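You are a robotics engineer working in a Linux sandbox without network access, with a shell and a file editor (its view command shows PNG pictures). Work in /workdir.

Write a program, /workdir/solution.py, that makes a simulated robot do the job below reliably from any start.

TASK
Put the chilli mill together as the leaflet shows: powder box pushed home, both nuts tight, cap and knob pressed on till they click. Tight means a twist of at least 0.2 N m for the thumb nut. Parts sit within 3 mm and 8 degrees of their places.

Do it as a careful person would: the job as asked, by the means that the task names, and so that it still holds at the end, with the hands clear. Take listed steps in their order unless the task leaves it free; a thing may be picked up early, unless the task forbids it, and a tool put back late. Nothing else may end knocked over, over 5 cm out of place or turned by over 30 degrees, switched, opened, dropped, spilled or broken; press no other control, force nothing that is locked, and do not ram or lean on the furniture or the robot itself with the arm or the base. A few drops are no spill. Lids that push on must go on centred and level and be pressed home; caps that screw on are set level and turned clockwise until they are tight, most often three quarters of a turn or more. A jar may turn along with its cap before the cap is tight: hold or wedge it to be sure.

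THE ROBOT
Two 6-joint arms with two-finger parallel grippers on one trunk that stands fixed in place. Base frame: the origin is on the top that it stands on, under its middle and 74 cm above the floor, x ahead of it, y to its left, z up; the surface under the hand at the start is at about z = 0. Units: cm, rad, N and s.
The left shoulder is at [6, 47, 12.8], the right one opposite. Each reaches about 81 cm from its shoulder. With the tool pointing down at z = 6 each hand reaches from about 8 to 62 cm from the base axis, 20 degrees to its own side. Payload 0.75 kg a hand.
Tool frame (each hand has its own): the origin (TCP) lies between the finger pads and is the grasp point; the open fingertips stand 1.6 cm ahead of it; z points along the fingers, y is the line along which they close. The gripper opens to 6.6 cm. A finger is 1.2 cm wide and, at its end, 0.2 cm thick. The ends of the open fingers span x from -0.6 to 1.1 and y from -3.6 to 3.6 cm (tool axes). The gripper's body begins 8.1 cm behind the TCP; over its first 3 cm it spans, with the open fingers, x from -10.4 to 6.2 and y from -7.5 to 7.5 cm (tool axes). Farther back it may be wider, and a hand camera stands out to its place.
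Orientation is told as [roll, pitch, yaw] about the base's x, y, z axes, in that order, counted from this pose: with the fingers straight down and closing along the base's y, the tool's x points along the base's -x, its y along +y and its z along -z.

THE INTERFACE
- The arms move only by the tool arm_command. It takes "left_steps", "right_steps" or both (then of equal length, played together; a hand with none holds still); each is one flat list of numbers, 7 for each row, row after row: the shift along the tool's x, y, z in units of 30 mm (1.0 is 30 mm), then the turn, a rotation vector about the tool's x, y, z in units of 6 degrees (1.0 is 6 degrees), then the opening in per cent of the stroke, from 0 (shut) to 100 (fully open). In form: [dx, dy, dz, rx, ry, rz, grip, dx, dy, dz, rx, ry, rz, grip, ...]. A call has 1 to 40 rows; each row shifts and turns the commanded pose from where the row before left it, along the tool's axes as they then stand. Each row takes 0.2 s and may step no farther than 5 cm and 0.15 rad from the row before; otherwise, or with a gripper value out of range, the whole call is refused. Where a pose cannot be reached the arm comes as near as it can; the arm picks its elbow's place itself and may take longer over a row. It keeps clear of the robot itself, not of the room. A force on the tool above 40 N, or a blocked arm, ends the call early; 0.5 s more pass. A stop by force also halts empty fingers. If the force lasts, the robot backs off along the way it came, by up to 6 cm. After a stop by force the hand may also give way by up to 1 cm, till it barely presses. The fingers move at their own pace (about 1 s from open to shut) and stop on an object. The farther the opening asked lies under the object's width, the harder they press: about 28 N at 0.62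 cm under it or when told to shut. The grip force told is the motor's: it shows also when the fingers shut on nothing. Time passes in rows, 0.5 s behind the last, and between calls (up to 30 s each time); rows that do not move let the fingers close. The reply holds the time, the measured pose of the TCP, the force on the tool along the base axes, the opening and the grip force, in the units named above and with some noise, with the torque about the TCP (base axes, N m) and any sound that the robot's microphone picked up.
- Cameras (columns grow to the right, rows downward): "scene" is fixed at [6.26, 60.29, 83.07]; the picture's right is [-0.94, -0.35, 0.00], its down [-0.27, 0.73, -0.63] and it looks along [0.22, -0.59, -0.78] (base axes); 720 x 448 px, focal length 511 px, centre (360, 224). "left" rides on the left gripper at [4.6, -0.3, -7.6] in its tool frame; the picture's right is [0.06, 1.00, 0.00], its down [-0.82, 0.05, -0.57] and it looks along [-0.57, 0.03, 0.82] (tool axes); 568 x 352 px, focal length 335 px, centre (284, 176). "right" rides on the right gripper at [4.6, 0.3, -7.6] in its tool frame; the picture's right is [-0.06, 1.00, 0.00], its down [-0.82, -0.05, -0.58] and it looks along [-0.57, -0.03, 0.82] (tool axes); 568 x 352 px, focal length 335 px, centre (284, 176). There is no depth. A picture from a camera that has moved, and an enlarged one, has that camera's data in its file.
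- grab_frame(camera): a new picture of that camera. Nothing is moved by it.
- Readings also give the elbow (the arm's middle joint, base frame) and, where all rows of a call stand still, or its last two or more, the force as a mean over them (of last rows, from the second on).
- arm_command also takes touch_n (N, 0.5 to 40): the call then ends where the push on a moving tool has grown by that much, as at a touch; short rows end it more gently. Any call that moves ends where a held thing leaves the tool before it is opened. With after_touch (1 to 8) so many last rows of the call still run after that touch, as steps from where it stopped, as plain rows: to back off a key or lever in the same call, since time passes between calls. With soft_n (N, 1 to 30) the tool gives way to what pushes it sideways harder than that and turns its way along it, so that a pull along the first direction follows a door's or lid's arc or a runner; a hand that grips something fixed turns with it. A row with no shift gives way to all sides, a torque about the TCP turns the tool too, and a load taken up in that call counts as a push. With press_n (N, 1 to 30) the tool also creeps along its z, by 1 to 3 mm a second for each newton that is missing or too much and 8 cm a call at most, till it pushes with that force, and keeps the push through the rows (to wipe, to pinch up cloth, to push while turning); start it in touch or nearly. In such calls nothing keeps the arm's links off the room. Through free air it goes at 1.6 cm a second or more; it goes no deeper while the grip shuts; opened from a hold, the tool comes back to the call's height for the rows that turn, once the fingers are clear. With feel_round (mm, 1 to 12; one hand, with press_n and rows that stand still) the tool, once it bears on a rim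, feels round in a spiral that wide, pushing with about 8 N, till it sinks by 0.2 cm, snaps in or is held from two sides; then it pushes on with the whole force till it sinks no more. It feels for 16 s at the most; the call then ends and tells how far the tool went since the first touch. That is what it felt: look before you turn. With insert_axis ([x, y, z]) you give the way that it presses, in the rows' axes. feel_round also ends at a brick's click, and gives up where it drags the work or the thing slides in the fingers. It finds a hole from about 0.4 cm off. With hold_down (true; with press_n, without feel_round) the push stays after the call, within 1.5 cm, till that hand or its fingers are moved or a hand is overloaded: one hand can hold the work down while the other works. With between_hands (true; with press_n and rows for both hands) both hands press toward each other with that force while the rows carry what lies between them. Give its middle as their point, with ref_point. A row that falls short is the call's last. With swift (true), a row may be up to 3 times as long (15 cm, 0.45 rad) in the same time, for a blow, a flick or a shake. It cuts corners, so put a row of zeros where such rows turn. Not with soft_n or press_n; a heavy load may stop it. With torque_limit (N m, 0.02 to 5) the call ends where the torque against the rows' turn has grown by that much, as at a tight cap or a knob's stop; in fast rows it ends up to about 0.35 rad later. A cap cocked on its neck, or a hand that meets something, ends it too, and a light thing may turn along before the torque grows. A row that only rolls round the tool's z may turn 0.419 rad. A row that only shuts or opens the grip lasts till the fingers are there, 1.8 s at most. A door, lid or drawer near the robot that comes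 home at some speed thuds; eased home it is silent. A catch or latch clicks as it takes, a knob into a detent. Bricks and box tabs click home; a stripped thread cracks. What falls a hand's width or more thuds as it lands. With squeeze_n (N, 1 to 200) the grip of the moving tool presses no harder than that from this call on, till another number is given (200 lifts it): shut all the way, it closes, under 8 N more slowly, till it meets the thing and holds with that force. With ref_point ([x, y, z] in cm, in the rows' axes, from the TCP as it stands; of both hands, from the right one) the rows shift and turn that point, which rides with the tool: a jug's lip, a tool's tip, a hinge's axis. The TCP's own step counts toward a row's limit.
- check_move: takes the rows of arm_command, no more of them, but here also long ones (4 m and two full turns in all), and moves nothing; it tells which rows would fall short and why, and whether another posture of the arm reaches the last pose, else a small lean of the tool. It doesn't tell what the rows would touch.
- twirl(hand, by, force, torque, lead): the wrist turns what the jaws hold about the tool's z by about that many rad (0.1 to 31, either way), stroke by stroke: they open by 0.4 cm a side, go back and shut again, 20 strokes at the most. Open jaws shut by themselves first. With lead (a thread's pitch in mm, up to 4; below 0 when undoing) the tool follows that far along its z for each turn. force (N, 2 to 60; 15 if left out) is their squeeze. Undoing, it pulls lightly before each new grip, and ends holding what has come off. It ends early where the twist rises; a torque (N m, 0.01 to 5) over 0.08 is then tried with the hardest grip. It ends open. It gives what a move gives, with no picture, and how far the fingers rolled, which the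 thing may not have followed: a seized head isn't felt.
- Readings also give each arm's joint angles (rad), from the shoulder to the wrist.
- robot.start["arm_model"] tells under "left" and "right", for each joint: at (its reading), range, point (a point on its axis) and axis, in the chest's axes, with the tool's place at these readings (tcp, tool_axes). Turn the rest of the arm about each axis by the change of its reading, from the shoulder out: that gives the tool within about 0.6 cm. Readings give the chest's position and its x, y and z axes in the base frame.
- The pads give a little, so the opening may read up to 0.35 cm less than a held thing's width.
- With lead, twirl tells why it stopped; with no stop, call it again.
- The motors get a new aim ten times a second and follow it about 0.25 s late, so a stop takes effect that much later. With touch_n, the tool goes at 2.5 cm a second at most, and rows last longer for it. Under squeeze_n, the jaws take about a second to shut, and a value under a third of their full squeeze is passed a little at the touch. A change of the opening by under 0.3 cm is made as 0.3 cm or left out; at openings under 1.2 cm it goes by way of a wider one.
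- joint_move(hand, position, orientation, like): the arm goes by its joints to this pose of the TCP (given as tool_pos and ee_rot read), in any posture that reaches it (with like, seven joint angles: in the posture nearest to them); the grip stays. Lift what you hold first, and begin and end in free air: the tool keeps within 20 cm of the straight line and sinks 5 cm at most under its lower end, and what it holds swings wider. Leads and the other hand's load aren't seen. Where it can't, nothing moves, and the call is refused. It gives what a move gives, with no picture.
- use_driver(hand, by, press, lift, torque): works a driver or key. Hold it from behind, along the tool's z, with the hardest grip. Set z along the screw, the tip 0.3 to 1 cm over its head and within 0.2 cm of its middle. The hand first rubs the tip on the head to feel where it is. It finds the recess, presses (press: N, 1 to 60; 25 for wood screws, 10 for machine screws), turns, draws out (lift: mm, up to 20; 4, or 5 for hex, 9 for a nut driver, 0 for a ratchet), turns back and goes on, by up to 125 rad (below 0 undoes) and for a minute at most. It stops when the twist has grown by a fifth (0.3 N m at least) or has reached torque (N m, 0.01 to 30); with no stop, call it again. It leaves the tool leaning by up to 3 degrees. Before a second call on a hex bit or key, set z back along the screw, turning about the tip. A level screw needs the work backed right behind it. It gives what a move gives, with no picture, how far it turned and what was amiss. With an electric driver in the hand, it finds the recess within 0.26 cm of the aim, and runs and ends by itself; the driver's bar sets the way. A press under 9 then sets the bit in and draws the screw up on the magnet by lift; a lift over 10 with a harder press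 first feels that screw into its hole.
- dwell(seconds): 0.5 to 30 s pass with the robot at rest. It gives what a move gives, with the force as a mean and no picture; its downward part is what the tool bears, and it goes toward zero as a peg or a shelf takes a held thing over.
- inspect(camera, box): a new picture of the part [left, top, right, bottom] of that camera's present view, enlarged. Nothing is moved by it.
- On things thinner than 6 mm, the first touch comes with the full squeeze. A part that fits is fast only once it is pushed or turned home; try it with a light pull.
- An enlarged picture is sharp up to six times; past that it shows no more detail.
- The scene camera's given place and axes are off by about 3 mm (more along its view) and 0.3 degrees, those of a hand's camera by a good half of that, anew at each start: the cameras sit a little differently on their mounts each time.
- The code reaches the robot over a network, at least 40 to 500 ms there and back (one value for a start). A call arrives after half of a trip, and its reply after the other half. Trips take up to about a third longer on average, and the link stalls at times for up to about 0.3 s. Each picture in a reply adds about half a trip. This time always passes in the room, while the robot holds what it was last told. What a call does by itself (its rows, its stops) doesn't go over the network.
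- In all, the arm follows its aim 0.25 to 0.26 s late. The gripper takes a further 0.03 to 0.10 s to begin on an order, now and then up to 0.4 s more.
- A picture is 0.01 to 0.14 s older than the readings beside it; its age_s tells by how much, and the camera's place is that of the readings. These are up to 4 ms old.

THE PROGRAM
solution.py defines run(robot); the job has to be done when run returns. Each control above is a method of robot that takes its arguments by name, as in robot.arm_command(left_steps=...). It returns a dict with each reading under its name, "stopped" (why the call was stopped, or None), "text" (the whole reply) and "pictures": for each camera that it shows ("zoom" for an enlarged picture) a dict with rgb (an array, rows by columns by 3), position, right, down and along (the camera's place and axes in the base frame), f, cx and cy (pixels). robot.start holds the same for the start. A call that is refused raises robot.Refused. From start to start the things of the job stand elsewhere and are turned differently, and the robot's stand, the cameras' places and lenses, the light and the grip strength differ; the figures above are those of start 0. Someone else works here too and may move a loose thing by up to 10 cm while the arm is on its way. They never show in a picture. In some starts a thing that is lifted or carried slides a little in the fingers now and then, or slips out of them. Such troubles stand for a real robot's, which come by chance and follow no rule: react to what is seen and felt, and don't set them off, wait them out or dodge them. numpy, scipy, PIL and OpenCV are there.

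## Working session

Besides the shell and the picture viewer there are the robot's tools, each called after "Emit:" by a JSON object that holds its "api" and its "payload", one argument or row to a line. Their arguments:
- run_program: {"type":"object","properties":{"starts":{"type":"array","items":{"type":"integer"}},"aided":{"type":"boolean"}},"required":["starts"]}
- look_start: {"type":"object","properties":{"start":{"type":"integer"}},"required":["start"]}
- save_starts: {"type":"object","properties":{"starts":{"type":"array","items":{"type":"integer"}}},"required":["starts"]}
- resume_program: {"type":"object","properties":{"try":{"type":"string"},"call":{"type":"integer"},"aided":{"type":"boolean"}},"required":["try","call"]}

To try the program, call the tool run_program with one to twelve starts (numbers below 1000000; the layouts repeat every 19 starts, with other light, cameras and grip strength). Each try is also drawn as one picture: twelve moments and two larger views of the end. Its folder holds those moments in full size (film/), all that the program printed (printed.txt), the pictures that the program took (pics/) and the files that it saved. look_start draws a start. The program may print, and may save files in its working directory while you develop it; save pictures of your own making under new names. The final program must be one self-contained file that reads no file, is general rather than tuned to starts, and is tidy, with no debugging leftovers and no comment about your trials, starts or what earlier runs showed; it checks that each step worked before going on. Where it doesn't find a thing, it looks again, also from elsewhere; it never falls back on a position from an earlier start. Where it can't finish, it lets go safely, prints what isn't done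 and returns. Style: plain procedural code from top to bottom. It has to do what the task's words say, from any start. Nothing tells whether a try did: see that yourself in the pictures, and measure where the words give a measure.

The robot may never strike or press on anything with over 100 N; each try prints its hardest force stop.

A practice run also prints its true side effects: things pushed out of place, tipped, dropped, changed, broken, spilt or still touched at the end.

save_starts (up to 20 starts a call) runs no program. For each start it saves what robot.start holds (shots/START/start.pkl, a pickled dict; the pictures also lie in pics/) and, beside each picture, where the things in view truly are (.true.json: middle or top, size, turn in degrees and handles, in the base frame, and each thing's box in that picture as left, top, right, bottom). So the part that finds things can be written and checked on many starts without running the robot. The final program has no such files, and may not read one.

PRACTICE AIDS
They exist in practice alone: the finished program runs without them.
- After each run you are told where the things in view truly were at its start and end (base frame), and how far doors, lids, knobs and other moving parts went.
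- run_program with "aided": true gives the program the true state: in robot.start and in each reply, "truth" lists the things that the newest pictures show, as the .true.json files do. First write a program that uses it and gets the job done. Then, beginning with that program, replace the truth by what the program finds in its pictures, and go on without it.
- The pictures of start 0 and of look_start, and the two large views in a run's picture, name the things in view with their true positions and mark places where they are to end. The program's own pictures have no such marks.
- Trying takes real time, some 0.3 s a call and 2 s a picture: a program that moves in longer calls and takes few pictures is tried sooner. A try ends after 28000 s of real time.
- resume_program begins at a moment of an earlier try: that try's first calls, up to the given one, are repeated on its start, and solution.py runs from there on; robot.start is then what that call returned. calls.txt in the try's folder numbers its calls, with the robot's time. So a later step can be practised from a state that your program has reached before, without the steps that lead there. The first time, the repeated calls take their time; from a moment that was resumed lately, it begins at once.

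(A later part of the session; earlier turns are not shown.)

```bash
cd /workdir && cat src/30_vision.py src/40_arms.py
```

```text
# ---------------------------------------------------------------- fitting shapes to pictures

def make_view(picture, camera):
    """A picture prepared for fitting; `camera` is its true pose as far as it is known."""
    rgb = cv2.GaussianBlur(picture["rgb"].astype(np.float32), (0, 0), 0.8)
    log = np.log(rgb + 14.0)
    red, green, blue = log[..., 0], log[..., 1], log[..., 2]
    tones = np.dstack([(red + green + blue) / 3, 1.3 * (red - green), green - blue])
    grain = np.median(np.abs(tones[2:] - tones[:-2]).reshape(-1, 3), axis=0)
    return {"rgb": picture["rgb"], "tones": tones, "camera": camera, "f": picture["f"],
            "centre": np.array([picture["cx"], picture["cy"]]),
            "scale": (0.012 + 2.0 * grain).astype(np.float32),
            "covered": np.zeros(rgb.shape[:2], np.uint8), "maps": {}}


def project(view, points):
    seen = carry(inverse(view["camera"]), points)
    return view["centre"] + view["f"] * seen[..., :2] / np.maximum(seen[..., 2:], 0.5)


def rays(view, pixels):
    flat = (np.asarray(pixels, float) - view["centre"]) / view["f"]
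    return unit(np.concatenate([flat, np.ones(flat.shape[:-1] + (1,))], -1) @ view["camera"][:3, :3].T)


def on_level(view, pixels, height):
    eye, ray = view["camera"][:3, 3], rays(view, pixels)
    return eye + ray * (height - eye[2]) / np.minimum(ray[..., 2:], -0.02)


def sample(image, pixels):
    at = (pixels - 0.5).astype(np.float32)
    return cv2.remap(image, at[..., 0], at[..., 1], cv2.INTER_LINEAR, borderMode=cv2.BORDER_REPLICATE)


def in_sight(view, pixels, margin=3):
    height, width = view["covered"].shape
    inside = np.all((pixels > margin) & (pixels < [width - margin, height - margin]), axis=-1)
    at = np.clip(pixels, 0, [width - 1, height - 1]).astype(int)
    return inside & (view["covered"][at[..., 1], at[..., 0]] == 0)


def first_hit(solids, origin, directions):
    """For each ray from `origin`: how far it gets, and the index of the solid that stops it."""
    far = np.full(len(directions), np.inf)
    which = np.full(len(directions), -1)
    with np.errstate(all="ignore"):
        for index, solid in enumerate(solids):
            eye, ways = carry(inverse(solid["place"]), origin), directions @ solid["place"][:3, :3]
            if "corners" in solid:
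                a, b = (solid["corners"][0] - eye) / ways, (solid["corners"][1] - eye) / ways
                enter, leave = np.minimum(a, b).max(1), np.maximum(a, b).min(1)
                reach = np.where((leave > enter) & (enter > 0), enter, np.inf)
            elif len(solid["profile"]) > 1:
                (r0, z0), (r1, z1) = solid["profile"][:-1].T[:, :, None], solid["profile"][1:].T[:, :, None]
                t = (z0 - eye[2]) / ways[:, 2]
                radius = np.hypot(eye[0] + t * ways[:, 0], eye[1] + t * ways[:, 1])
                flat = (z0 == z1) & (t > 0) & (radius > np.minimum(r0, r1)) & (radius < np.maximum(r0, r1))
                reach = np.where(flat, t, np.inf).min(0)
                slope = (r1 - r0) / (z1 - z0)
                here, growth = r0 + slope * (eye[2] - z0), slope * ways[:, 2]
                a = ways[:, 0] ** 2 + ways[:, 1] ** 2 - growth ** 2
                b = ways[:, :2] @ eye[:2] - here * growth
                root = np.sqrt(b * b - a * (eye[:2] @ eye[:2] - here ** 2))
                for t in ((-b - root) / a, (-b + root) / a):
                    z = eye[2] + t * ways[:, 2]
                    wall = (t > 0) & (z > np.minimum(z0, z1)) & (z < np.maximum(z0, z1))
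                    reach = np.minimum(reach, np.where(wall, t, np.inf).min(0))
            else:
                continue
            which = np.where(reach < far, index, which)
            far = np.minimum(far, reach)
    return far, which


def edges_of(solid, eye, step):
    """Points on a solid's sharp edges and on its outline as seen from `eye`, with their tangents."""
    points, tangents = [np.zeros((0, 3))], [np.zeros((0, 3))]
    eye = carry(inverse(solid["place"]), eye)

    def line(a, b):
        count = max(1, int(round(np.linalg.norm(b - a) / step)))
        points.append(a + (np.arange(count)[:, None] + 0.5) / count * (b - a))
        tangents.append(np.tile(unit(b - a), (count, 1)))

    if "corners" in solid:
        corners = solid["corners"]
        for axis in range(3):
            for u, v in ((0, 0), (0, 1), (1, 0), (1, 1)):
                pick = np.roll([0, u, v], axis)
                a = corners[pick, [0, 1, 2]]
                b = a.copy()
                b[axis] = corners[1, axis]
                if solid["foot"] or axis == 2 or pick[2] == 1:
                    line(a, b)
    else:
        for radius, z in solid["profile"][solid["rims"]]:
            angles = np.linspace(0, 2 * np.pi, max(12, int(2 * np.pi * radius / step)), endpoint=False)
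            out = np.stack([np.cos(angles), np.sin(angles), 0 * angles], 1)
            points.append(radius * out + z * UP)
            tangents.append(np.cross(UP, out))
        distance, bearing = np.hypot(eye[0], eye[1]) + 1e-9, np.arctan2(eye[1], eye[0])
        curve = solid.get("curve", solid["profile"])
        low, high = curve[:-1], curve[1:]
        rise = np.maximum(high[:, 1] - low[:, 1], 1e-9)
        cosine = (low[:, 0] + (high[:, 0] - low[:, 0]) / rise * (eye[2] - low[:, 1])) / distance
        shown = (rise > 1e-6) & (np.abs(cosine) < 1)
        for side in (-1, 1):
            angles = bearing + side * np.arccos(cosine[shown])
            out = np.stack([np.cos(angles), np.sin(angles), 0 * angles], 1)
            ends = [end[shown, :1] * out + end[shown, 1:] * UP for end in (low, high)]
            if "curve" in solid:
                way = np.cumsum(np.linalg.norm(np.diff(ends[0], axis=0, prepend=ends[0][:1]), axis=1))
                spaced = np.unique(way // step, return_index=True)[1]
                points.append(ends[0][spaced])
                tangents.append(unit(np.cross(np.cross(np.cross(UP, out), ends[1] - ends[0]), ends[0] - eye))[spaced])
            else:
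                for a, b in zip(*ends):
                    line(a, b)
    return carry(solid["place"], np.vstack(points)), np.vstack(tangents) @ solid["place"][:3, :3].T


def visible_edges(view, shape, pose, others=(), gap=6.0, framed=True):
    """The shape's edge points that the view should show, some `gap` pixels apart."""
    eye = view["camera"][:3, 3]
    near = carry(inverse(pose), eye)
    points, tangents, weights = [], [], []
    for solid in shape:
        if solid["weight"] > 0:
            p, t = edges_of(solid, near, gap * np.linalg.norm(near - carry(solid["place"], solid["middle"])) / view["f"])
            points.append(p)
            tangents.append(t)
            weights.append(np.full(len(p), solid["weight"]))
    points, tangents, weights = carry(pose, np.vstack(points)), np.vstack(tangents) @ pose[:3, :3].T, np.concatenate(weights)
    pixels = project(view, points)
    along = project(view, points + 0.01 * tangents) - pixels
    distance = np.linalg.norm(points - eye, axis=1)
    weights = weights * np.clip(np.linalg.norm(along, axis=1) * distance / (0.01 * view["f"]), 0, 1)
    keep = (in_sight(view, pixels) | (not framed)) & ((points - eye) @ view["camera"][:3, 2] > 2.0)
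    points, pixels, distance, weights = points[keep], pixels[keep], distance[keep], weights[keep]
    normals = unit(along[keep])[:, ::-1] * [1, -1]
    sides = [rays(view, pixels + side * normals) for side in (-1.2, 1.2)]
    far, which = zip(*[first_hit(shape, near, way @ pose[:3, :3]) for way in sides])
    keep = np.maximum(*far) > distance - 0.15 - 5 * distance / view["f"]
    for other, place in others:
        for way in sides:
            keep &= first_hit(other, carry(inverse(place), eye), way @ place[:3, :3])[0] > distance - 0.3
    tints = np.array([solid["tint"] for solid in shape] + [STEEL], float)
    contrast = tints[which[1]] - tints[which[0]]
    weights = weights * np.where((which[0] == which[1]) & np.isclose(far[0], far[1], atol=0.5), 0.6, 1.0)
    return {"points": points[keep], "pixels": pixels[keep], "normals": normals[keep],
            "weights": weights[keep], "contrast": contrast[keep]}


def pixel_motion(view, points, origin):
    """How each point's pixel moves with a twist about `origin`."""
    axes = view["camera"][:3, :3]
    seen = (points - view["camera"][:3, 3]) @ axes
    by_shift = (axes.T[None, :2] - (seen[:, :2] / seen[:, 2:])[:, :, None] * axes[:, 2]) * (view["f"] / seen[:, 2])[:, None, None]
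    return np.concatenate([by_shift, np.cross((points - origin)[:, None], by_shift)], 2)


def edge_maps(view, blur):
    """Edge strength for eight directions, and each tone's slope, both widened by `blur` pixels."""
    if blur not in view["maps"]:
        shrink = max(1, blur // 2)
        tones = view["tones"] / view["scale"]
        tones = cv2.resize(tones, None, fx=1 / min(shrink, 2), fy=1 / min(shrink, 2), interpolation=cv2.INTER_AREA)
        gx, gy = cv2.Sobel(tones, -1, 1, 0, scale=0.25), cv2.Sobel(tones, -1, 0, 1, scale=0.25)
        xx, xy, yy = (gx * gx).sum(2), (gx * gy).sum(2), (gy * gy).sum(2)
        free = cv2.resize(view["covered"], xx.shape[::-1], interpolation=cv2.INTER_NEAREST) == 0
        size = (view["covered"].shape[1] // shrink, view["covered"].shape[0] // shrink)
        strength = []
        for angle in np.arange(8) * np.pi / 8:
            c, s = float(np.cos(angle)), float(np.sin(angle))
            power = np.maximum((c * c - 3 * s * s) * xx + 8 * c * s * xy + (s * s - 3 * c * c) * yy, 0)
            layer = cv2.resize(free * power / (power + 6), size, interpolation=cv2.INTER_AREA)
            layer = cv2.GaussianBlur(layer, (0, 0), 0.6 * blur / shrink)
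            strength.append((layer - cv2.GaussianBlur(layer, (0, 0), 2.5 * blur / shrink + 2)) * (0.8 + 0.4 * blur))
        soft = cv2.GaussianBlur(cv2.resize(view["tones"], size, interpolation=cv2.INTER_AREA), (0, 0), 0.7 * blur / shrink)
        slopes = [cv2.Sobel(soft, -1, dx, 1 - dx, scale=0.3 * blur / shrink) for dx in (1, 0)]
        view["maps"][blur] = (np.array(strength), slopes, shrink)
    return view["maps"][blur]


def match(view, edges, pixels, blur):
    """How well the edges fit the picture if they lie at `pixels` (one row per trial)."""
    strength, slopes, shrink = edge_maps(view, blur)
    column = np.clip((pixels[..., 0] / shrink).astype(int), 0, strength.shape[2] - 1)
    row = np.clip((pixels[..., 1] / shrink).astype(int), 0, strength.shape[1] - 1)
    normals = edges["normals"]
    direction = np.round(np.arctan2(normals[:, 1], normals[:, 0]) * 8 / np.pi).astype(int) % 8
    score = np.minimum(strength[direction, row, column], 1.0)
    for tone in range(3):
        told = np.flatnonzero(edges["contrast"][:, tone])
        at = row[:, told], column[:, told], tone
        step = slopes[0][at] * normals[told, 0] + slopes[1][at] * normals[told, 1]
        score[:, told] += np.clip(step / edges["contrast"][told, tone], -0.5, 1.0)
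    return np.where(in_sight(view, pixels), score, 0.15) @ edges["weights"] / (edges["weights"].sum() + 1e-9)


def search(views, shape, pose, doubt, others):
    """The best pose within the doubt, by drawing ever narrower clouds of trials."""
    random = np.random.default_rng(0)
    guess, cloud, precision = pose, doubt, np.linalg.inv(doubt)
    for stage in range(9):
        if stage % 3 == 0:
            shown = [(view, visible_edges(view, shape, pose, others(view), gap=9.0)) for view in views]
            shown = [(view, {key: value[::len(value) // 220 + 1] for key, value in edges.items()}, pose)
                     for view, edges in shown if len(edges["points"]) >= 8]
        twists = random.normal(size=(2500 if stage == 0 else 700, 6)) @ np.linalg.cholesky(cloud).T * 1.2
        away = twists + twist_between(guess, pose)
        score, widest = -0.006 * np.einsum("ni,ij,nj->n", away, precision, away), 0.0
        for view, edges, then in shown:
            points = carry(pose @ inverse(then), edges["points"])
            motion = pixel_motion(view, points, pose[:3, 3])
            sway = np.sqrt(np.einsum("nij,jk,nik->", motion, cloud, motion) / len(motion))
            moved = pose[:3, 3] + twists[:, None, :3] + (points - pose[:3, 3]) @ turn(twists[:, 3:]).transpose(0, 2, 1)
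            score += match(view, edges, project(view, moved), 8 if sway > 22 else 4 if sway > 7 else 2) / len(shown)
            widest = max(widest, sway)
        if widest < 1.2:
            break
        best = twists[np.argsort(-score)[:20]]
        share = np.linspace(2, 0.2, 20)[:, None] / 22
        mean = (share * best).sum(0)
        cloud = 0.9 * (best - mean).T @ (share * (best - mean)) + 0.08 * cloud
        pose = twisted(pose, mean)
    return pose


def snap(view, edges, reach):
    """For each edge point: how far along its normal the picture's edge lies, and how clear it is."""
    offsets = np.arange(-reach - 1.5, reach + 1.6, 0.5)
    normals = edges["normals"]
    lines = edges["pixels"][:, None] + offsets[:, None] * normals[:, None]
    across = normals[:, None, ::-1] * [1, -1]
    profile = sum(sample(view["tones"], lines + side * across) for side in (-2.0, 0.0, 2.0)) / 3
    step = (profile[:, 4:] - profile[:, :-4]) / view["scale"]
    size = np.linalg.norm(step, axis=2)
    offsets = offsets[2:-2]
    agrees = np.einsum("nkt,nt->nk", step, unit(edges["contrast"])) / (size + 1e-6)
    clear = size ** 2 / (size ** 2 + 5.0) * np.where(agrees < -0.3, 0.3, 1.0)
    peak = (size[:, 1:-1] >= size[:, 2:]) & (size[:, 1:-1] > size[:, :-2])
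    merit = peak * (clear * (1 + 0.1 * np.log1p(size)) * np.exp(-0.8 * (offsets / reach) ** 2))[:, 1:-1]
    each, best = np.arange(len(size)), merit.argmax(1) + 1
    a, b, c = size[each, best - 1], size[each, best], size[each, best + 1]
    return offsets[best] + 0.25 * (a - c) / np.minimum(a - 2 * b + c, -1e-6), clear[each, best] * (merit.max(1) > 0)


def fit(views, shape, guess, doubt, others=lambda view: ()):
    """Fit a shape's pose to the edges in the views; tells the pose, its doubt and the share of edges found."""
    pose = search(views, shape, guess, doubt, others)
    precision = np.linalg.inv(doubt)
    for reach in (5, 4, 3, 2, 2):
        rows, misses, clear, weights = [], [], [], []
        for view in views:
            edges = visible_edges(view, shape, pose, others(view))
            if len(edges["points"]):
                miss, seen = snap(view, edges, reach)
                rows.append(np.einsum("ni,nij->nj", edges["normals"], pixel_motion(view, edges["points"], pose[:3, 3])))
                misses.append(miss)
                clear.append(seen)
                weights.append(edges["weights"])
        if sum(len(miss) for miss in misses) < 8:
            return {"pose": guess, "doubt": doubt, "share": 0.0, "count": 0}
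        rows, misses, clear, weights = np.vstack(rows), np.concatenate(misses), np.concatenate(clear), np.concatenate(weights)
        twist = np.zeros(6)
        for _ in range(4):
            trust = weights * clear / (1 + ((misses - rows @ twist) / (0.3 * reach)) ** 2) ** 2
< truncated lines 270-292 >
... on_level(view, pixels, middle[2])
    keep = allowed(spots) & (share > 0.3 * paint[2])
    spots, cells = spots[keep], (pixels[keep] // 120) @ [1, 10]
    trials = []
    for cell in np.unique(cells):
        here = spots[cells == cell]
        centre = np.median(here, axis=0)
        for yaw in yaws:
            pose = frame(centre, yaw=yaw) @ frame(-middle) @ stance
            edges = visible_edges(view, shape, pose, gap=blur + 2.0, framed=False)
            edges = {key: value[::len(edges["points"]) // 90 + 1] for key, value in edges.items()}
            score = match(view, edges, project(view, edges["points"] + (here - centre)[:, None]), blur)
            trials += [(score[at], here[at], yaw, shifted(pose, here[at] - centre)) for at in np.argsort(-score)[:30]]
    best = []
    for trial in sorted(trials, key=lambda trial: -trial[0]):
        if len(best) < count and all(np.linalg.norm(trial[1] - kept[1]) > size / 2 or abs(wrap(trial[2] - kept[2])) > 0.6
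                                     for kept in best):
            best.append(trial)
    return [trial[3] for trial in best]


def paint_share(view, shape, paint, pose):
    """How much of the shape's face in the view has its paint, as a share of what it should."""
    outline = visible_edges(view, shape, pose, framed=False)["pixels"]
    if not len(outline):
        return 0.0
    pixels = np.stack(np.meshgrid(*np.linspace(outline.min(0), outline.max(0), 32).T), -1).reshape(-1, 2)
    pixels = pixels[in_sight(view, pixels)]
    inside = first_hit(shape, carry(inverse(pose), view["camera"][:3, 3]), rays(view, pixels) @ pose[:3, :3])[1] >= 0
    column, row = pixels[inside].astype(int).T
    return min(1.0, painted(view, paint)[row, column].sum() / (paint[2] * inside.sum() + 1))


def likeness(view, shape, pose, others=()):
    edges = visible_edges(view, shape, pose, others, gap=3.0, framed=False)
    return match(view, edges, edges["pixels"][None], 2)[0] if len(edges["points"]) else 0.0


# ---------------------------------------------------------------- the arms

HANDS = ("left", "right")
JOINTS = [0, 1, 3, 4, 5, 6]
STROKE = 6.6                                # widest opening of the fingers
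FINGERTIP = 1.75                            # how far the fingertips stand ahead of the TCP
WRIST, REACH = 20.0, 59.7                   # from the wrist to the TCP; from the shoulder to the wrist, kept off straight
FINGERS_DOWN = np.diag([-1.0, 1.0, -1.0])
FRICTION = np.array([2.0, 17.0, 6.0, 3.5, 5.0, 2.5]) / 1000     # how far each joint trails its aim, in rad
FINE = np.array([0.7, 0, 0, 0, 0, 0])                           # how much of that a small correction allows for
RUBBING = np.array([0.8, 0, 0, 0.8, 0.8, 0.8])                  # and a rub, in which the arm keeps bearing down

state = {}


class Trouble(Exception):
    """A step did not work."""


def other(hand):
    return "left" if hand == "right" else "right"


def set_up(robot):
    state.clear()
    state.update(robot=robot, reading=robot.start, fitted={}, things={}, arms={}, clicks=0)
    chest = np.array(robot.start["chest position"])
    for hand in HANDS:
        model = robot.start["arm_model"][hand]
        points = np.array(model["point"])[JOINTS] + chest
        state["arms"][hand] = {
            "zero": np.array(model["at"])[JOINTS], "range": np.array(model["range"])[JOINTS], "points": points,
            "axes": unit(np.array(model["axis"])[JOINTS]), "shoulder": points[1],
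            "tool": frame(np.array(model["tcp"]) + chest, square_up(np.array(model["tool_axes"]).T)),
            "lag": np.zeros(6), "opening": STROKE, "held": None,
            "white": np.zeros(3)}
    take_reading(robot.start)
    start_calibration()


def take_reading(reply):
    state["reading"] = reply
    state["clicks"] += sum(line.startswith("heard") and ("snap" in line or "click" in line) for line in reply["text"].split("\n"))
    for hand, arm in state["arms"].items():
        axes = Rotation.from_euler("xyz", reply[hand + "_ee_rot"]).as_matrix() @ FINGERS_DOWN
        arm["joints"] = solve(hand, frame(reply[hand + "_tool_pos"], axes), np.array(reply[hand + "_joint angles"])[JOINTS])
        arm["width"] = reply[hand + "_width"]
    return reply


def forward(hand, joints):
    """The tool's pose at these joint angles, and the twist that each joint gives it."""
    arm = state["arms"][hand]
    pose, axes, points = np.eye(4), [], []
    for axis, point, spin in zip(arm["axes"], arm["points"], turn(arm["axes"] * (joints - arm["zero"])[:, None])):
        axes.append(pose[:3, :3] @ axis)
        points.append(carry(pose, point))
        pose = pose @ frame(point - spin @ point, spin)
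    pose = pose @ arm["tool"]
    return pose, np.vstack([np.cross(axes, pose[:3, 3] - np.array(points)).T, np.transpose(axes)])


def solve(hand, goal, joints):
    """The joint angles near the given ones that bring the tool to the goal."""
    joints = np.array(joints, float)
    for _ in range(40):
        pose, motion = forward(hand, joints)
        miss = twist_between(pose, goal)
        if np.abs(miss).max() < 1e-4:
            break
        step = np.linalg.solve(motion.T @ motion + 1e-5 * np.eye(6), motion.T @ miss)
        joints += step * min(1.0, 0.35 / np.abs(step).max())
    return joints


def bearing_from(hand, point):
    away = np.asarray(point)[:2] - state["arms"][hand]["shoulder"][:2]
    return np.arctan2(away[1], away[0])


def stretch(hand, pose):
    return np.linalg.norm(carry(pose, (0, 0, -WRIST)) - state["arms"][hand]["shoulder"])


def posture(hand, goal):
    """The elbow-up joint angles for a pose, or None where it is out of comfortable reach."""
    arm = state["arms"][hand]
    if not 17 < stretch(hand, goal) < REACH:
        return None
    seed = np.array([arm["axes"][0, 2] * bearing_from(hand, carry(goal, (0, 0, -WRIST))), 0.0, 1.6, 0.0, 1.4, 0.0])
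    pose, motion = forward(hand, seed)
    seed[5] = turn_of(goal[:3, :3] @ pose[:3, :3].T) @ motion[3:, 5]
    joints = solve(hand, goal, seed)
    joints[5] = wrap(joints[5])
    inside = np.all((joints > arm["range"][:, 0] + 0.12) & (joints < arm["range"][:, 1] - 0.12))
    reached = np.abs(twist_between(forward(hand, joints)[0], goal)).max() < 0.01
    return joints if inside and reached and abs(joints[3]) < 1.5 and joints[4] > 0.25 else None


def hand_pose(point, yaw, lean=0.0):
    """A tool pose whose camera looks toward `yaw`, with the fingers leaning that way from straight down."""
    return frame(point, turn(yaw * UP) @ turn([0, -lean, 0]) @ FINGERS_DOWN)


def facing(pose):
    return np.arctan2(-pose[0, 1], pose[1, 1])


def tool(hand):
    """Where the tool truly is, as far as it is known."""
    return forward(hand, state["arms"][hand]["joints"] + joint_offsets(hand))[0]


def joints_for(hand, goal, near):
    """The joint readings at which the tool is truly at the goal."""
    offsets = joint_offsets(hand)
    return solve(hand, goal, near + offsets) - offsets


def play(hand, path, opening=None, rest=0, allow=1.0, **options):
    """Take the arm through a list of joint readings, aiming past each by what friction holds back."""
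    arm = state["arms"][hand]
    arm["opening"] = arm["opening"] if opening is None else opening
    grip = float(np.clip(100 * arm["opening"] / STROKE, 0, 100))
    began, lag = arm["joints"], arm["lag"]
    here, last, rows = forward(hand, began + lag)[0], began, []
    for joints in path:
        moving = np.abs(joints - last) > 0.0008
        lag = lag + moving * allow * (np.sign(joints - last) * FRICTION - lag)
        last = np.where(moving, joints, last)
        there = forward(hand, joints + lag)[0]
        shift, spin = np.split(twist_between(np.eye(4), inverse(here) @ there), 2)
        count = int(max(np.linalg.norm(shift) / 4.9, np.linalg.norm(spin) / 0.148)) + 1
        for index in range(count):
            part = turn(-spin * index / count) @ shift / count
            rows.append([*(part / 3), *(np.degrees(spin) / count / 6), grip])
        here = there
    rows += [[0, 0, 0, 0, 0, 0, grip]] * rest
    for first in range(0, len(rows), 40):
        steps = [float(value) for row in rows[first:first + 40] for value in row]
        reply = take_reading(state["robot"].arm_command(**{hand + "_steps": steps}, **options))
        if reply["stopped"]:
            break
    if reply["stopped"] or "press_n" in options or "soft_n" in options:
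        arm["lag"] = np.zeros(6)
    else:
        trailing = np.clip(last + lag - arm["joints"], -FRICTION, FRICTION)
        arm["lag"] = np.where(np.abs(arm["joints"] - began) > 0.03, lag, trailing)
    return reply


def ease(length, step):
    """Shares of a way that starts and ends gently, with no step much over `step`."""
    count = int(length / step) + 1
    if count < 3:
        return np.arange(1, count + 1) / count
    speeds = np.r_[0.4, 0.8, np.ones(count - 2), 0.7, 0.3]
    return np.cumsum(speeds) / speeds.sum()


def follow(hand, poses, **options):
    path = [state["arms"][hand]["joints"]]
    for pose in poses:
        path.append(joints_for(hand, pose, path[-1]))
    return play(hand, path[1:], **options)


def line(start, goal, step=2.5):
    twist = twist_between(start, goal)
    length = max(np.linalg.norm(twist[:3]), 28 * np.linalg.norm(twist[3:]))
    return [twisted(start, share * twist) for share in ease(length, step)]


def slide(hand, goal, step=2.5, **options):
    """Move the tool straight to the goal."""
    return follow(hand, line(tool(hand), goal, step), **options)


def nudge(hand, poses, point, allow=FINE, give=0.015, **options):
    """Small, exact moves. The shoulder sticks when it turns back, so the tool tilts about `point` instead, up to `give`."""
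    arm = state["arms"][hand]
    path = np.array([joints_for(hand, pose, arm["joints"]) for pose in poses])
    moves = path[:, 1] - arm["joints"][1]
    if np.any(np.sign(moves) * arm["lag"][1] < FRICTION[1] / 2):
        pose, motion = forward(hand, arm["joints"] + joint_offsets(hand))
        axis = heading(bearing_from(hand, pose[:3, 3]) + np.pi / 2)
        tilting = np.linalg.solve(motion, np.r_[np.cross(pose[:3, :3] @ point, axis), axis])
        if np.abs(moves).max() < give * abs(tilting[1]):
            path -= np.outer(moves, tilting / tilting[1])
        else:
            allow = 1.0
    return play(hand, path, allow=allow, **options)


def creep(hand, goal, point=(0, 0, 0), way=-UP, gaps=(1.0, 0.6, 0.3, 0.0), within=0.05, give=0.015, beyond=np.inf):
    """Close in on the goal along `way` in short steps, each of which takes out what a point of the tool lies aside.

    The tool goes back only if it has come more than `beyond` past the goal, and gives up where it is held back.
    Tells how far it has ended short of the goal."""
    held_back = 0.0
    for step in range(len(gaps) + 4):
        now = tool(hand)
        miss = carry(goal, point) - carry(now, point)
        aside, spin = miss - (miss @ way) * way, twist_between(now, goal)[3:]
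        if step >= len(gaps) and np.linalg.norm(aside) < within and -beyond < miss @ way < 0.12:
            break
        ahead = miss @ way if miss @ way < -beyond else max(miss @ way - gaps[min(step, len(gaps) - 1)], 0.0)
        spin = spin * np.clip(1 - 0.006 / (np.linalg.norm(spin) + 1e-9), 0, 1)
        axes = turn(spin) @ now[:3, :3]
        nudge(hand, [frame(carry(now, point) + aside + ahead * way - axes @ point, axes)], point, give=give)
        held_back += ahead - (carry(tool(hand), point) - carry(now, point)) @ way
        if held_back > 1.3:
            break
    return (carry(goal, point) - carry(tool(hand), point)) @ way


def travel(hand, goal, level, opening=None, step=3.6):
    """Rise to `level`, swing round the shoulder to above the goal, and come down on it."""
    arm = state["arms"][hand]
    start, end = tool(hand), posture(hand, goal)
    if end is None:
        raise Trouble("the %s arm cannot reach where it has to go" % hand)
    begin = arm["joints"] + joint_offsets(hand)
    bearings = [bearing_from(hand, pose[:3, 3]) for pose in (start, goal)]
    radii = [np.linalg.norm((pose[:3, 3] - arm["shoulder"])[:2]) for pose in (start, goal)]
    heights = [max(level, pose[2, 3]) for pose in (start, goal)]
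    way = np.hypot((bearings[1] - bearings[0]) * np.mean(radii), radii[1] - radii[0])
    spin = np.abs(end - begin)[3:].max() + abs(end[0] - begin[0])
    poses = []
    for share in np.linspace(0, 1, int(max(way / 2, spin / 0.08)) + 2):
        point = arm["shoulder"] + np.interp(share, [0, 1], radii) * heading(np.interp(share, [0, 1], bearings))
        point[2] = np.interp(share, [0, 1], heights)
        poses.append(within_reach(hand, frame(point, forward(hand, begin + share * (end - begin))[0][:3, :3])))
    poses = [start] + poses + [goal]
    twists = [twist_between(a, b) for a, b in zip(poses, poses[1:])]
    marks = np.r_[0, np.cumsum([max(np.linalg.norm(t[:3]), 28 * np.linalg.norm(t[3:])) + 1e-6 for t in twists])]
    path = []
    for mark in ease(marks[-1], step) * marks[-1]:
        index = min(np.searchsorted(marks, mark), len(twists)) - 1
        path.append(twisted(poses[index], twists[index] * (mark - marks[index]) / (marks[index + 1] - marks[index])))
    reply = follow(hand, path, opening=opening)
    if reply["stopped"]:
        raise Trouble("the %s arm was stopped on its way: %s" % (hand, reply["stopped"]))


def set_fingers(hand, opening, **options):
    play(hand, [], opening=opening, rest=1, **options)
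    return state["arms"][hand]["width"]


def roll(hand, angle, opening, **options):
    """Set the fingers, then turn the last joint alone; clockwise seen from behind the tool."""
    arm = state["arms"][hand]
    arm["opening"], grip, count = opening, 100 * opening / STROKE, int(abs(angle) / 0.4) + 1
    steps = [0, 0, 0, 0, 0, 0, grip] + [0, 0, 0, 0, 0, float(np.degrees(angle) / count / 6), grip] * count
    reply = take_reading(state["robot"].arm_command(**{hand + "_steps": steps}, **options))
    if reply["stopped"]:
        arm["lag"] = np.zeros(6)
    return reply


def within_reach(hand, pose):
    """The pose, leaned toward the shoulder about the fingertips as far as it has to be, and then drawn in."""
    outward, tips = heading(bearing_from(hand, pose[:3, 3])), carry(pose, FINGERTIP * UP)
    lean = frame(tips, turn(0.01 * np.cross(outward, UP))) @ frame(-tips)
    for step in range(200):
        if stretch(hand, pose) < REACH - 0.3:
            break
        pose = lean @ pose if step < 20 else shifted(pose, -0.3 * outward)
    return pose


def relax(hand):
    """Give way to whatever pushes on the tool."""
    play(hand, [], rest=5, soft_n=1)


def let_go(hand, opening, away):
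    """Open the fingers without a jerk and draw the hand off."""
    relax(hand)
    set_fingers(hand, opening)
    state["arms"][hand]["held"] = None
    slide(hand, within_reach(hand, shifted(tool(hand), away)), step=2.0)
```

```bash
cd /workdir && sed -n 228,262p src/30_vision.py; cat src/50_calib.py src/60_finding.py
```

```text
    return pose


def snap(view, edges, reach):
    """For each edge point: how far along its normal the picture's edge lies, and how clear it is."""
    offsets = np.arange(-reach - 1.5, reach + 1.6, 0.5)
    normals = edges["normals"]
    lines = edges["pixels"][:, None] + offsets[:, None] * normals[:, None]
    across = normals[:, None, ::-1] * [1, -1]
    profile = sum(sample(view["tones"], lines + side * across) for side in (-2.0, 0.0, 2.0)) / 3
    step = (profile[:, 4:] - profile[:, :-4]) / view["scale"]
    size = np.linalg.norm(step, axis=2)
    offsets = offsets[2:-2]
    agrees = np.einsum("nkt,nt->nk", step, unit(edges["contrast"])) / (size + 1e-6)
    clear = size ** 2 / (size ** 2 + 5.0) * np.where(agrees < -0.3, 0.3, 1.0)
    peak = (size[:, 1:-1] >= size[:, 2:]) & (size[:, 1:-1] > size[:, :-2])
    merit = peak * (clear * (1 + 0.1 * np.log1p(size)) * np.exp(-0.8 * (offsets / reach) ** 2))[:, 1:-1]
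    each, best = np.arange(len(size)), merit.argmax(1) + 1
    a, b, c = size[each, best - 1], size[each, best], size[each, best + 1]
    return offsets[best] + 0.25 * (a - c) / np.minimum(a - 2 * b + c, -1e-6), clear[each, best] * (merit.max(1) > 0)


def fit(views, shape, guess, doubt, others=lambda view: ()):
    """Fit a shape's pose to the edges in the views; tells the pose, its doubt and the share of edges found."""
    pose = search(views, shape, guess, doubt, others)
    precision = np.linalg.inv(doubt)
    for reach in (5, 4, 3, 2, 2):
        rows, misses, clear, weights = [], [], [], []
        for view in views:
            edges = visible_edges(view, shape, pose, others(view))
            if len(edges["points"]):
                miss, seen = snap(view, edges, reach)
                rows.append(np.einsum("ni,nij->nj", edges["normals"], pixel_motion(view, edges["points"], pose[:3, 3])))
                misses.append(miss)
                clear.append(seen)
# ---------------------------------------------------------------- calibration

# The readings are off by an offset in each joint and in each hand camera's mount. A Kalman filter learns these,
# together with the mill's place (x, y, yaw), from every picture in which the mill is fitted.
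SLOTS = {"left": 0, "right": 12, "mill": 24}


def start_calibration():
    arm = [0.02, 0.015, 0.015, 0.035, 0.035, 0.055] + [0.18] * 3 + [0.004] * 3
    state["mean"] = np.zeros(27)
    state["doubt"] = np.diag(np.array(arm * 2 + [10.0, 10.0, 1.0]) ** 2)


def joint_offsets(hand):
    return state["mean"][SLOTS[hand]:][:6]


def mill_place():
    x, y, yaw = state["mean"][SLOTS["mill"]:]
    return frame((x, y, 0), yaw=yaw)


def set_mill_place(pose, shift, angle):
    span = slice(SLOTS["mill"], None)
    state["mean"][span] = pose[0, 3], pose[1, 3], yaw_of(pose)
    state["doubt"][span, :] = state["doubt"][:, span] = 0
    state["doubt"][span, span] = np.diag([shift, shift, angle]) ** 2


def camera_in_tool(view):
    return twisted(view["mount"], state["mean"][SLOTS[view["hand"]] + 6:][:6])


def aim_view(view):
    """Set the view's camera by the present calibration; tells how it moves with the calibration's numbers."""
    hand = view["hand"]
    pose, motion = forward(hand, view["joints"] + joint_offsets(hand))
    view.update(tool=pose, camera=pose @ camera_in_tool(view))
    rows = np.zeros((6, len(state["mean"])))
    rows[:, SLOTS[hand]:][:, :6] = lever(view["camera"][:3, 3] - pose[:3, 3]) @ motion
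    rows[:, SLOTS[hand] + 6:][:, :6] = np.kron(np.eye(2), pose[:3, :3])
    return rows


def seeming_motion(view):
    """How the mill's seeming pose in the view depends on the calibration, and the doubt that is left beyond that."""
    reach = lever(mill_place()[:3, 3] - view["camera"][:3, 3])
    rows = -reach @ aim_view(view)
    rows[:, SLOTS["mill"]:] = np.eye(6)[:, [0, 1, 5]]
    return rows, reach @ spread(0.08, 0.004) @ reach.T


def learn(view, found):
    """Fold one fitted pose of the mill into the calibration, and tell that pose anew."""
    in_camera = inverse(view["camera"]) @ found["pose"]
    before = state["mean"].copy()
    for _ in range(3):
        rows, noise = seeming_motion(view)
        miss = twist_between(mill_place(), view["camera"] @ in_camera) + rows @ (state["mean"] - before)
        gain = state["doubt"] @ rows.T @ np.linalg.inv(rows @ state["doubt"] @ rows.T + noise + 2 * found["doubt"])
        state["mean"] = before + gain @ miss
    state["doubt"] = state["doubt"] - gain @ rows @ state["doubt"]
    state["doubt"] = (state["doubt"] + state["doubt"].T) / 2
    aim_view(view)
    return view["camera"] @ in_camera


def look(hand, at=None, zoom=1.0):
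    """A new view from a hand's camera, enlarged round the point `at` if asked."""
    if zoom > 1:
        whole = state["arms"][hand]["whole view"]
        whole["camera"] = tool(hand) @ camera_in_tool(whole)
        half = whole["centre"] / zoom
        middle = np.clip(project(whole, at), half, 2 * whole["centre"] - half)
        box = [float(value) for value in np.r_[middle - half, middle + half]]
        return hand_view(hand, state["robot"].inspect(camera=hand, box=box)["pictures"]["zoom"])
    return hand_view(hand, state["robot"].grab_frame(camera=hand)["pictures"][hand])


def hand_view(hand, picture):
    """A hand camera's picture prepared for fitting, with the fingers blanked out."""
    arm = state["arms"][hand]
    told = frame(picture["position"], square_up(np.stack([picture[key] for key in ("right", "down", "along")], 1)))
    view = make_view(picture, told)
    read = forward(hand, arm["joints"])[0]
    arm.setdefault("whole view", {"hand": hand, "mount": inverse(read) @ told, "f": view["f"], "centre": view["centre"]})
    mount = arm["whole view"]["mount"]

    # The picture's place is newer than the last reading, but differs from it by a steady shift that is learned here.
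    rows = np.hstack([read[:3, :3], np.eye(3)])
    arm["sums"] = arm.get("sums", 0) + rows.T @ np.c_[rows, told[:3, 3] - read[:3, 3]]
    place, shift = np.split(np.linalg.solve(arm["sums"][:, :6] + np.diag([0, 0, 0, 0.1, 0.1, 0.1]), arm["sums"][:, 6]), 2)
    arm["joints"] = solve(hand, shifted(told, -shift) @ inverse(frame(place, mount[:3, :3])), arm["joints"])

    view.update(hand=hand, mount=mount, joints=arm["joints"], white=arm["white"])
    aim_view(view)
    for side in (-1, 1):
        edge = side * (arm["width"] / 2 - 0.15)
        outline = [(1.15, edge, 1.55), (-0.25, edge, 1.5), (-1.6, edge, -4.8), (-1.6, edge + 12 * side, -4.8),
                   (-0.5, edge + 12 * side, 0.4)]
        cv2.fillPoly(view["covered"], [project(view, carry(view["tool"], outline)).round().astype(np.int32)], 1)
    return view


# ---------------------------------------------------------------- finding things

SIDE = {"left": 1, "right": -1}
HIGH = 24.0                                 # at this height the empty fingers clear everything on the table

# How each thing is sought: the height of its foot, the yaws to try, and the least rating that counts as found.
SOUGHT = {
    "mill": (0.0, np.arange(18) * np.pi / 18, 1.1),
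    "tray": (0.0, np.radians(np.arange(-12, 13, 4)), 1.3),
    "box": (TRAY_FLOOR, np.arange(24) * np.pi / 12, 1.0),
    "stand": (TRAY_FLOOR + 0.4, np.arange(6) * np.pi / 12, 1.6),
    "ring": (TRAY_FLOOR, [0], 1.0),
    "hopper": (TRAY_FLOOR, [0], 1.0),
    "bar": (1.2, np.arange(18) * np.pi / 18, 1.35),
    "nut": (TRAY_FLOOR, [0], 1.4),
    "spacer": (TRAY_FLOOR, [0], 1.0),
    "crank": (0.9, np.arange(24) * np.pi / 12, 1.1),
    "cap": (TRAY_FLOOR, [0], 0.5),
    "knob": (TRAY_FLOOR, [0], 1.8),
}


def kind_of(name):
    return name.split()[-1]


def on_bench(points):
    """Where loose things may lie: within reach, and short of the leaflet with its pictures of them."""
    x, y = points[..., 0], np.abs(points[..., 1])
    return (x > 4) & (y < 60) & (x < np.where(y > 24, 60, 50))


def clear_of_mill(points):
    return on_bench(points) & (np.abs(carry(inverse(mill_place()), points)[..., :2]) > (7.5, 6.5)).any(-1)


def park(hand):
    travel(hand, hand_pose((20, SIDE[hand] * 33, 27), 0.0), HIGH, opening=STROKE)


def make_room(hand):
    if np.linalg.norm(tool(hand)[:2, 3] - mill_place()[:2, 3]) < 24:
        park(hand)


def lookout(hand, x, y):
    """Look down on the table round a point, from high up."""
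    pose = hand_pose((x - 12, y, 30), 0.0)
    while posture(hand, pose) is None:
        shoulder = state["arms"][hand]["shoulder"]
        away = np.linalg.norm(pose[:2, 3] - shoulder[:2])
        pose = shifted(pose, np.sign(30 - away) * heading(bearing_from(hand, pose[:3, 3])))
        pose = hand_pose(pose[:3, 3], np.arctan2(y - pose[1, 3], x - pose[0, 3]))
    travel(hand, pose, HIGH, opening=STROKE)
    return look(hand)


def learn_white(view):
    """Take the camera's colour cast from the tray that fills most of this view."""
    pixels = np.argwhere(view["covered"][::4, ::4] == 0)[:, ::-1] * 4
    spots = on_level(view, pixels, TRAY_FLOOR)
    column, row = pixels[(spots[:, 0] < 45) & (np.abs(np.abs(spots[:, 1]) - 28) < 17)].T
    tones = view["tones"][row, column]
    view["white"] = np.median(tones[tones[:, 0] > np.percentile(tones[:, 0], 90) - 0.35], axis=0)
    state["arms"][view["hand"]]["white"] = view["white"]


def rating(view, kind, found, others=()):
    shape = SHAPES[kind]
    return (likeness(view, shape, found["pose"], others) + found["share"]) * paint_share(view, shape, PAINTS[kind], found["pose"])


def pose_doubt(kind, shift, height, tilt=None):
    tilt = tilt or {"crank": 0.18, "bar": 0.03}.get(kind, 0.012)
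    return spread((shift, shift, height), (tilt, tilt, 0.1 if len(SOUGHT[kind][1]) > 1 else 0.001))


def spot(view, kind, allowed=clear_of_mill, height=0.3, tilt=None):
    """The pose of the best thing of this kind in the view, or None."""
    level, yaws, best = SOUGHT[kind]
    pose = None
    for guess in scan(view, SHAPES[kind], PAINTS[kind], frame(level * UP), yaws, allowed, 4):
        found = fit([view], SHAPES[kind], guess, pose_doubt(kind, 0.4 + height / 2, height, tilt))
        if rating(view, kind, found) > best:
            best, pose = rating(view, kind, found), found["pose"]
    return pose


def hand_shape(width):
    steps = ((0.9, 0.8, -0.5, 1.5), (1.3, 2.2, -3.0, -0.5), (1.8, 4.0, -8.1, -3.0))
    return [block((-10.4, -7.5, -16), (6.2, 7.5, -8.1), BLACK)] + [
        block((-wide, side * width / 2, back), (wide + 0.2, side * (width / 2 + thick), front), BLACK)
        for wide, thick, back, front in steps for side in (-1, 1)]


def built(but=None):
    """The mill with the parts that are on it, as one shape."""
    return SHAPES["mill"] + [solid for name, seat in state["fitted"].items() if name != but
                             for solid in placed(SHAPES[kind_of(name)], seat)]


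def in_the_way(view, but=None):
    """What may hide something in this view: the other hand, and the parts that are held."""
    hand = other(view["hand"])
    solids = [(hand_shape(state["arms"][hand]["width"]), tool(hand))]
    for holder, arm in state["arms"].items():
        if arm["held"] and arm["held"]["name"] != but:
            solids.append((SHAPES[kind_of(arm["held"]["name"])], tool(holder) @ arm["held"]["pose"]))
    return solids


def fit_mill(view, slack=0.0):
    """Fit the mill near where it is taken to be; tells too how far off that is, in standard deviations."""
    rows, noise = seeming_motion(view)
    doubt = rows @ state["doubt"] @ rows.T + 2 * noise
    found = fit([view], built(), mill_place(), doubt + spread((slack, slack, 0), (0, 0, slack / 10)), in_the_way)
    miss = twist_between(mill_place(), found["pose"])
    return dict(found, surprise=np.sqrt(miss @ np.linalg.solve(doubt + 2 * found["doubt"], miss)))


def sight_mill(view, learning=True):
    """The mill's pose as this view shows it, or None. It is sought farther off if it isn't where it was."""
    known = mill_place()
    for slack in (0.4, 1.8, None):
        if slack is None:
            pose = spot(view, "mill", on_bench, 1.0, 0.04)
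            if pose is None:
                return None
            set_mill_place(pose @ frame(yaw=np.pi * (abs(wrap(yaw_of(pose) - yaw_of(known))) > np.pi / 2)), 1.0, 0.05)
        found = fit_mill(view, slack or 0.4)
        if found["share"] > (0.5 if found["surprise"] > 3 else 0.42) and found["count"] > 20:
            if found["surprise"] > 3:
                set_mill_place(mill_place(), 0.7 + (slack or 0), 0.1)
            return learn(view, found) if learning or found["surprise"] > 3 else found["pose"]
    set_mill_place(known, 1.0, 0.05)
    return None


def view_mill(hand, yaw):
    """Look at the mill with the camera facing about that way; tells the view and the mill's pose in it."""
    centre = mill_place()[:3, 3]
    inward = -heading(bearing_from(hand, centre))
    for lean, back, nearer in [(lean, back, nearer) for nearer in range(0, 16, 3) for lean, back in ((0, 7), (0.25, 11), (0.45, 16))]:
        pose = hand_pose(centre + (24 - 6 * lean) * UP - back * heading(yaw) + nearer * inward, yaw, lean)
        if posture(hand, pose) is not None and pose[0, 3] > 9:
            travel(hand, pose, HIGH)
            view = look(hand)
            return view, sight_mill(view)
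    return None, None


def label_shows(view, mill):
    """Whether the face at the mill's -y bears the light label; None if the view doesn't show that face."""
    across, up = np.meshgrid(np.linspace(-1, 1, 16), np.linspace(0, 1, 4))
    lightness = []
    for x, z, percentile in ((3.2 * across, 5.6 + up, 70), (4.2 * np.sign(across) + 1.8 * across, 3 + 3 * up, 50)):
        points = carry(mill, np.dstack([x, 0 * x + FACE_Y, z]).reshape(-1, 3))
        pixels = project(view, points)
        seen = in_sight(view, pixels)
        if unit(points.mean(0) - view["camera"][:3, 3]) @ mill[:3, 1] < 0.3 or seen.mean() < 0.35:
            return None
        lightness.append(np.percentile(sample(view["tones"], pixels[None, seen])[0, :, 0], percentile))
    return bool(lightness[0] - lightness[1] > 0.47)


def study_mill(hand):
    """Find the mill, calibrate this hand on it from several sides, and tell its front from its back if they show."""
    for x, y in ((32, 3 * SIDE[hand]), (36, -6 * SIDE[hand]), (22, 0), (32, 12 * SIDE[hand]), (44, 0)):
        if sight_mill(lookout(hand, x, y)) is not None:
            break
    else:
        raise Trouble("the mill was not found")
    toward = bearing_from(hand, mill_place()[:3, 3]) + 0.5 * SIDE[hand]
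    square = toward + np.clip(wrap(yaw_of(mill_place()) + np.pi / 2 - toward, np.pi), -1.0, 1.0)
    for yaw in (square, square + (0.9 if square < toward else -0.9)):
        view, mill = view_mill(hand, yaw)
        for half_turn in (0, np.pi) if mill is not None else ():
            label = label_shows(view, mill @ frame(yaw=half_turn))
            if label is not None and "front known" not in state:
                state["mean"][-1] += half_turn + np.pi * (not label)
                state["front known"] = True


def study_tray(hand):
    """Find the hand's tray and keep a view that is centred on it."""
    for x, y in ((33, mill_place()[1, 3] + 29 * SIDE[hand]), (33, 22 * SIDE[hand]), (33, 36 * SIDE[hand])):
        view = lookout(hand, x, y)
        tray = spot(view, "tray", lambda points: SIDE[hand] * points[:, 1] > 8)
        if tray is not None:
            state["things"][hand + " tray"] = tray
            return
    raise Trouble("the %s tray was not found" % hand)


def survey():
    for hand in HANDS:
        hand_view(hand, state["robot"].start["pictures"][hand])
    set_mill_place(frame((32, 0, 0)), 0.1, 0.01)
    for hand in HANDS[::-1]:
        learn_white(lookout(hand, 32, 32 * SIDE[hand]))
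    for hand in HANDS:
        study_mill(hand)
        study_tray(hand)
    if "front known" not in state:
        raise Trouble("the mill's front was not told from its back")


def watch(hand, point, yaw, distance, leans=(0.0, 0.2, 0.4, 0.6)):
    """Aim the hand's camera at a point from that far off, facing `yaw`, with the first lean that is within reach."""
    for lean in leans:
        pose = hand_pose(point, yaw, lean) @ frame((0.47 * distance - 4.6, 0, 7.6 - 0.88 * distance))
        if posture(hand, pose) is not None:
            travel(hand, pose, HIGH, opening=STROKE)
            return True
    return False


def search_for(hand, kind):
    """Look over the hand's side of the table for a part, first round its tray; tells the view and the part's pose."""
    x, y = state["things"][hand + " tray"][:2, 3]
    for dx, dy in ((1, 0), (8, -9), (8, 9), (-9, -9), (-9, 9), (16, 0), (0, -20), (0, 20), (-16, 0)):
        view = lookout(hand, x + dx, np.clip(y + dy * SIDE[hand], -52, 52))
        pose = spot(view, kind)
        if pose is not None:
            return view, pose
    raise Trouble("the %s was not found" % kind)
```

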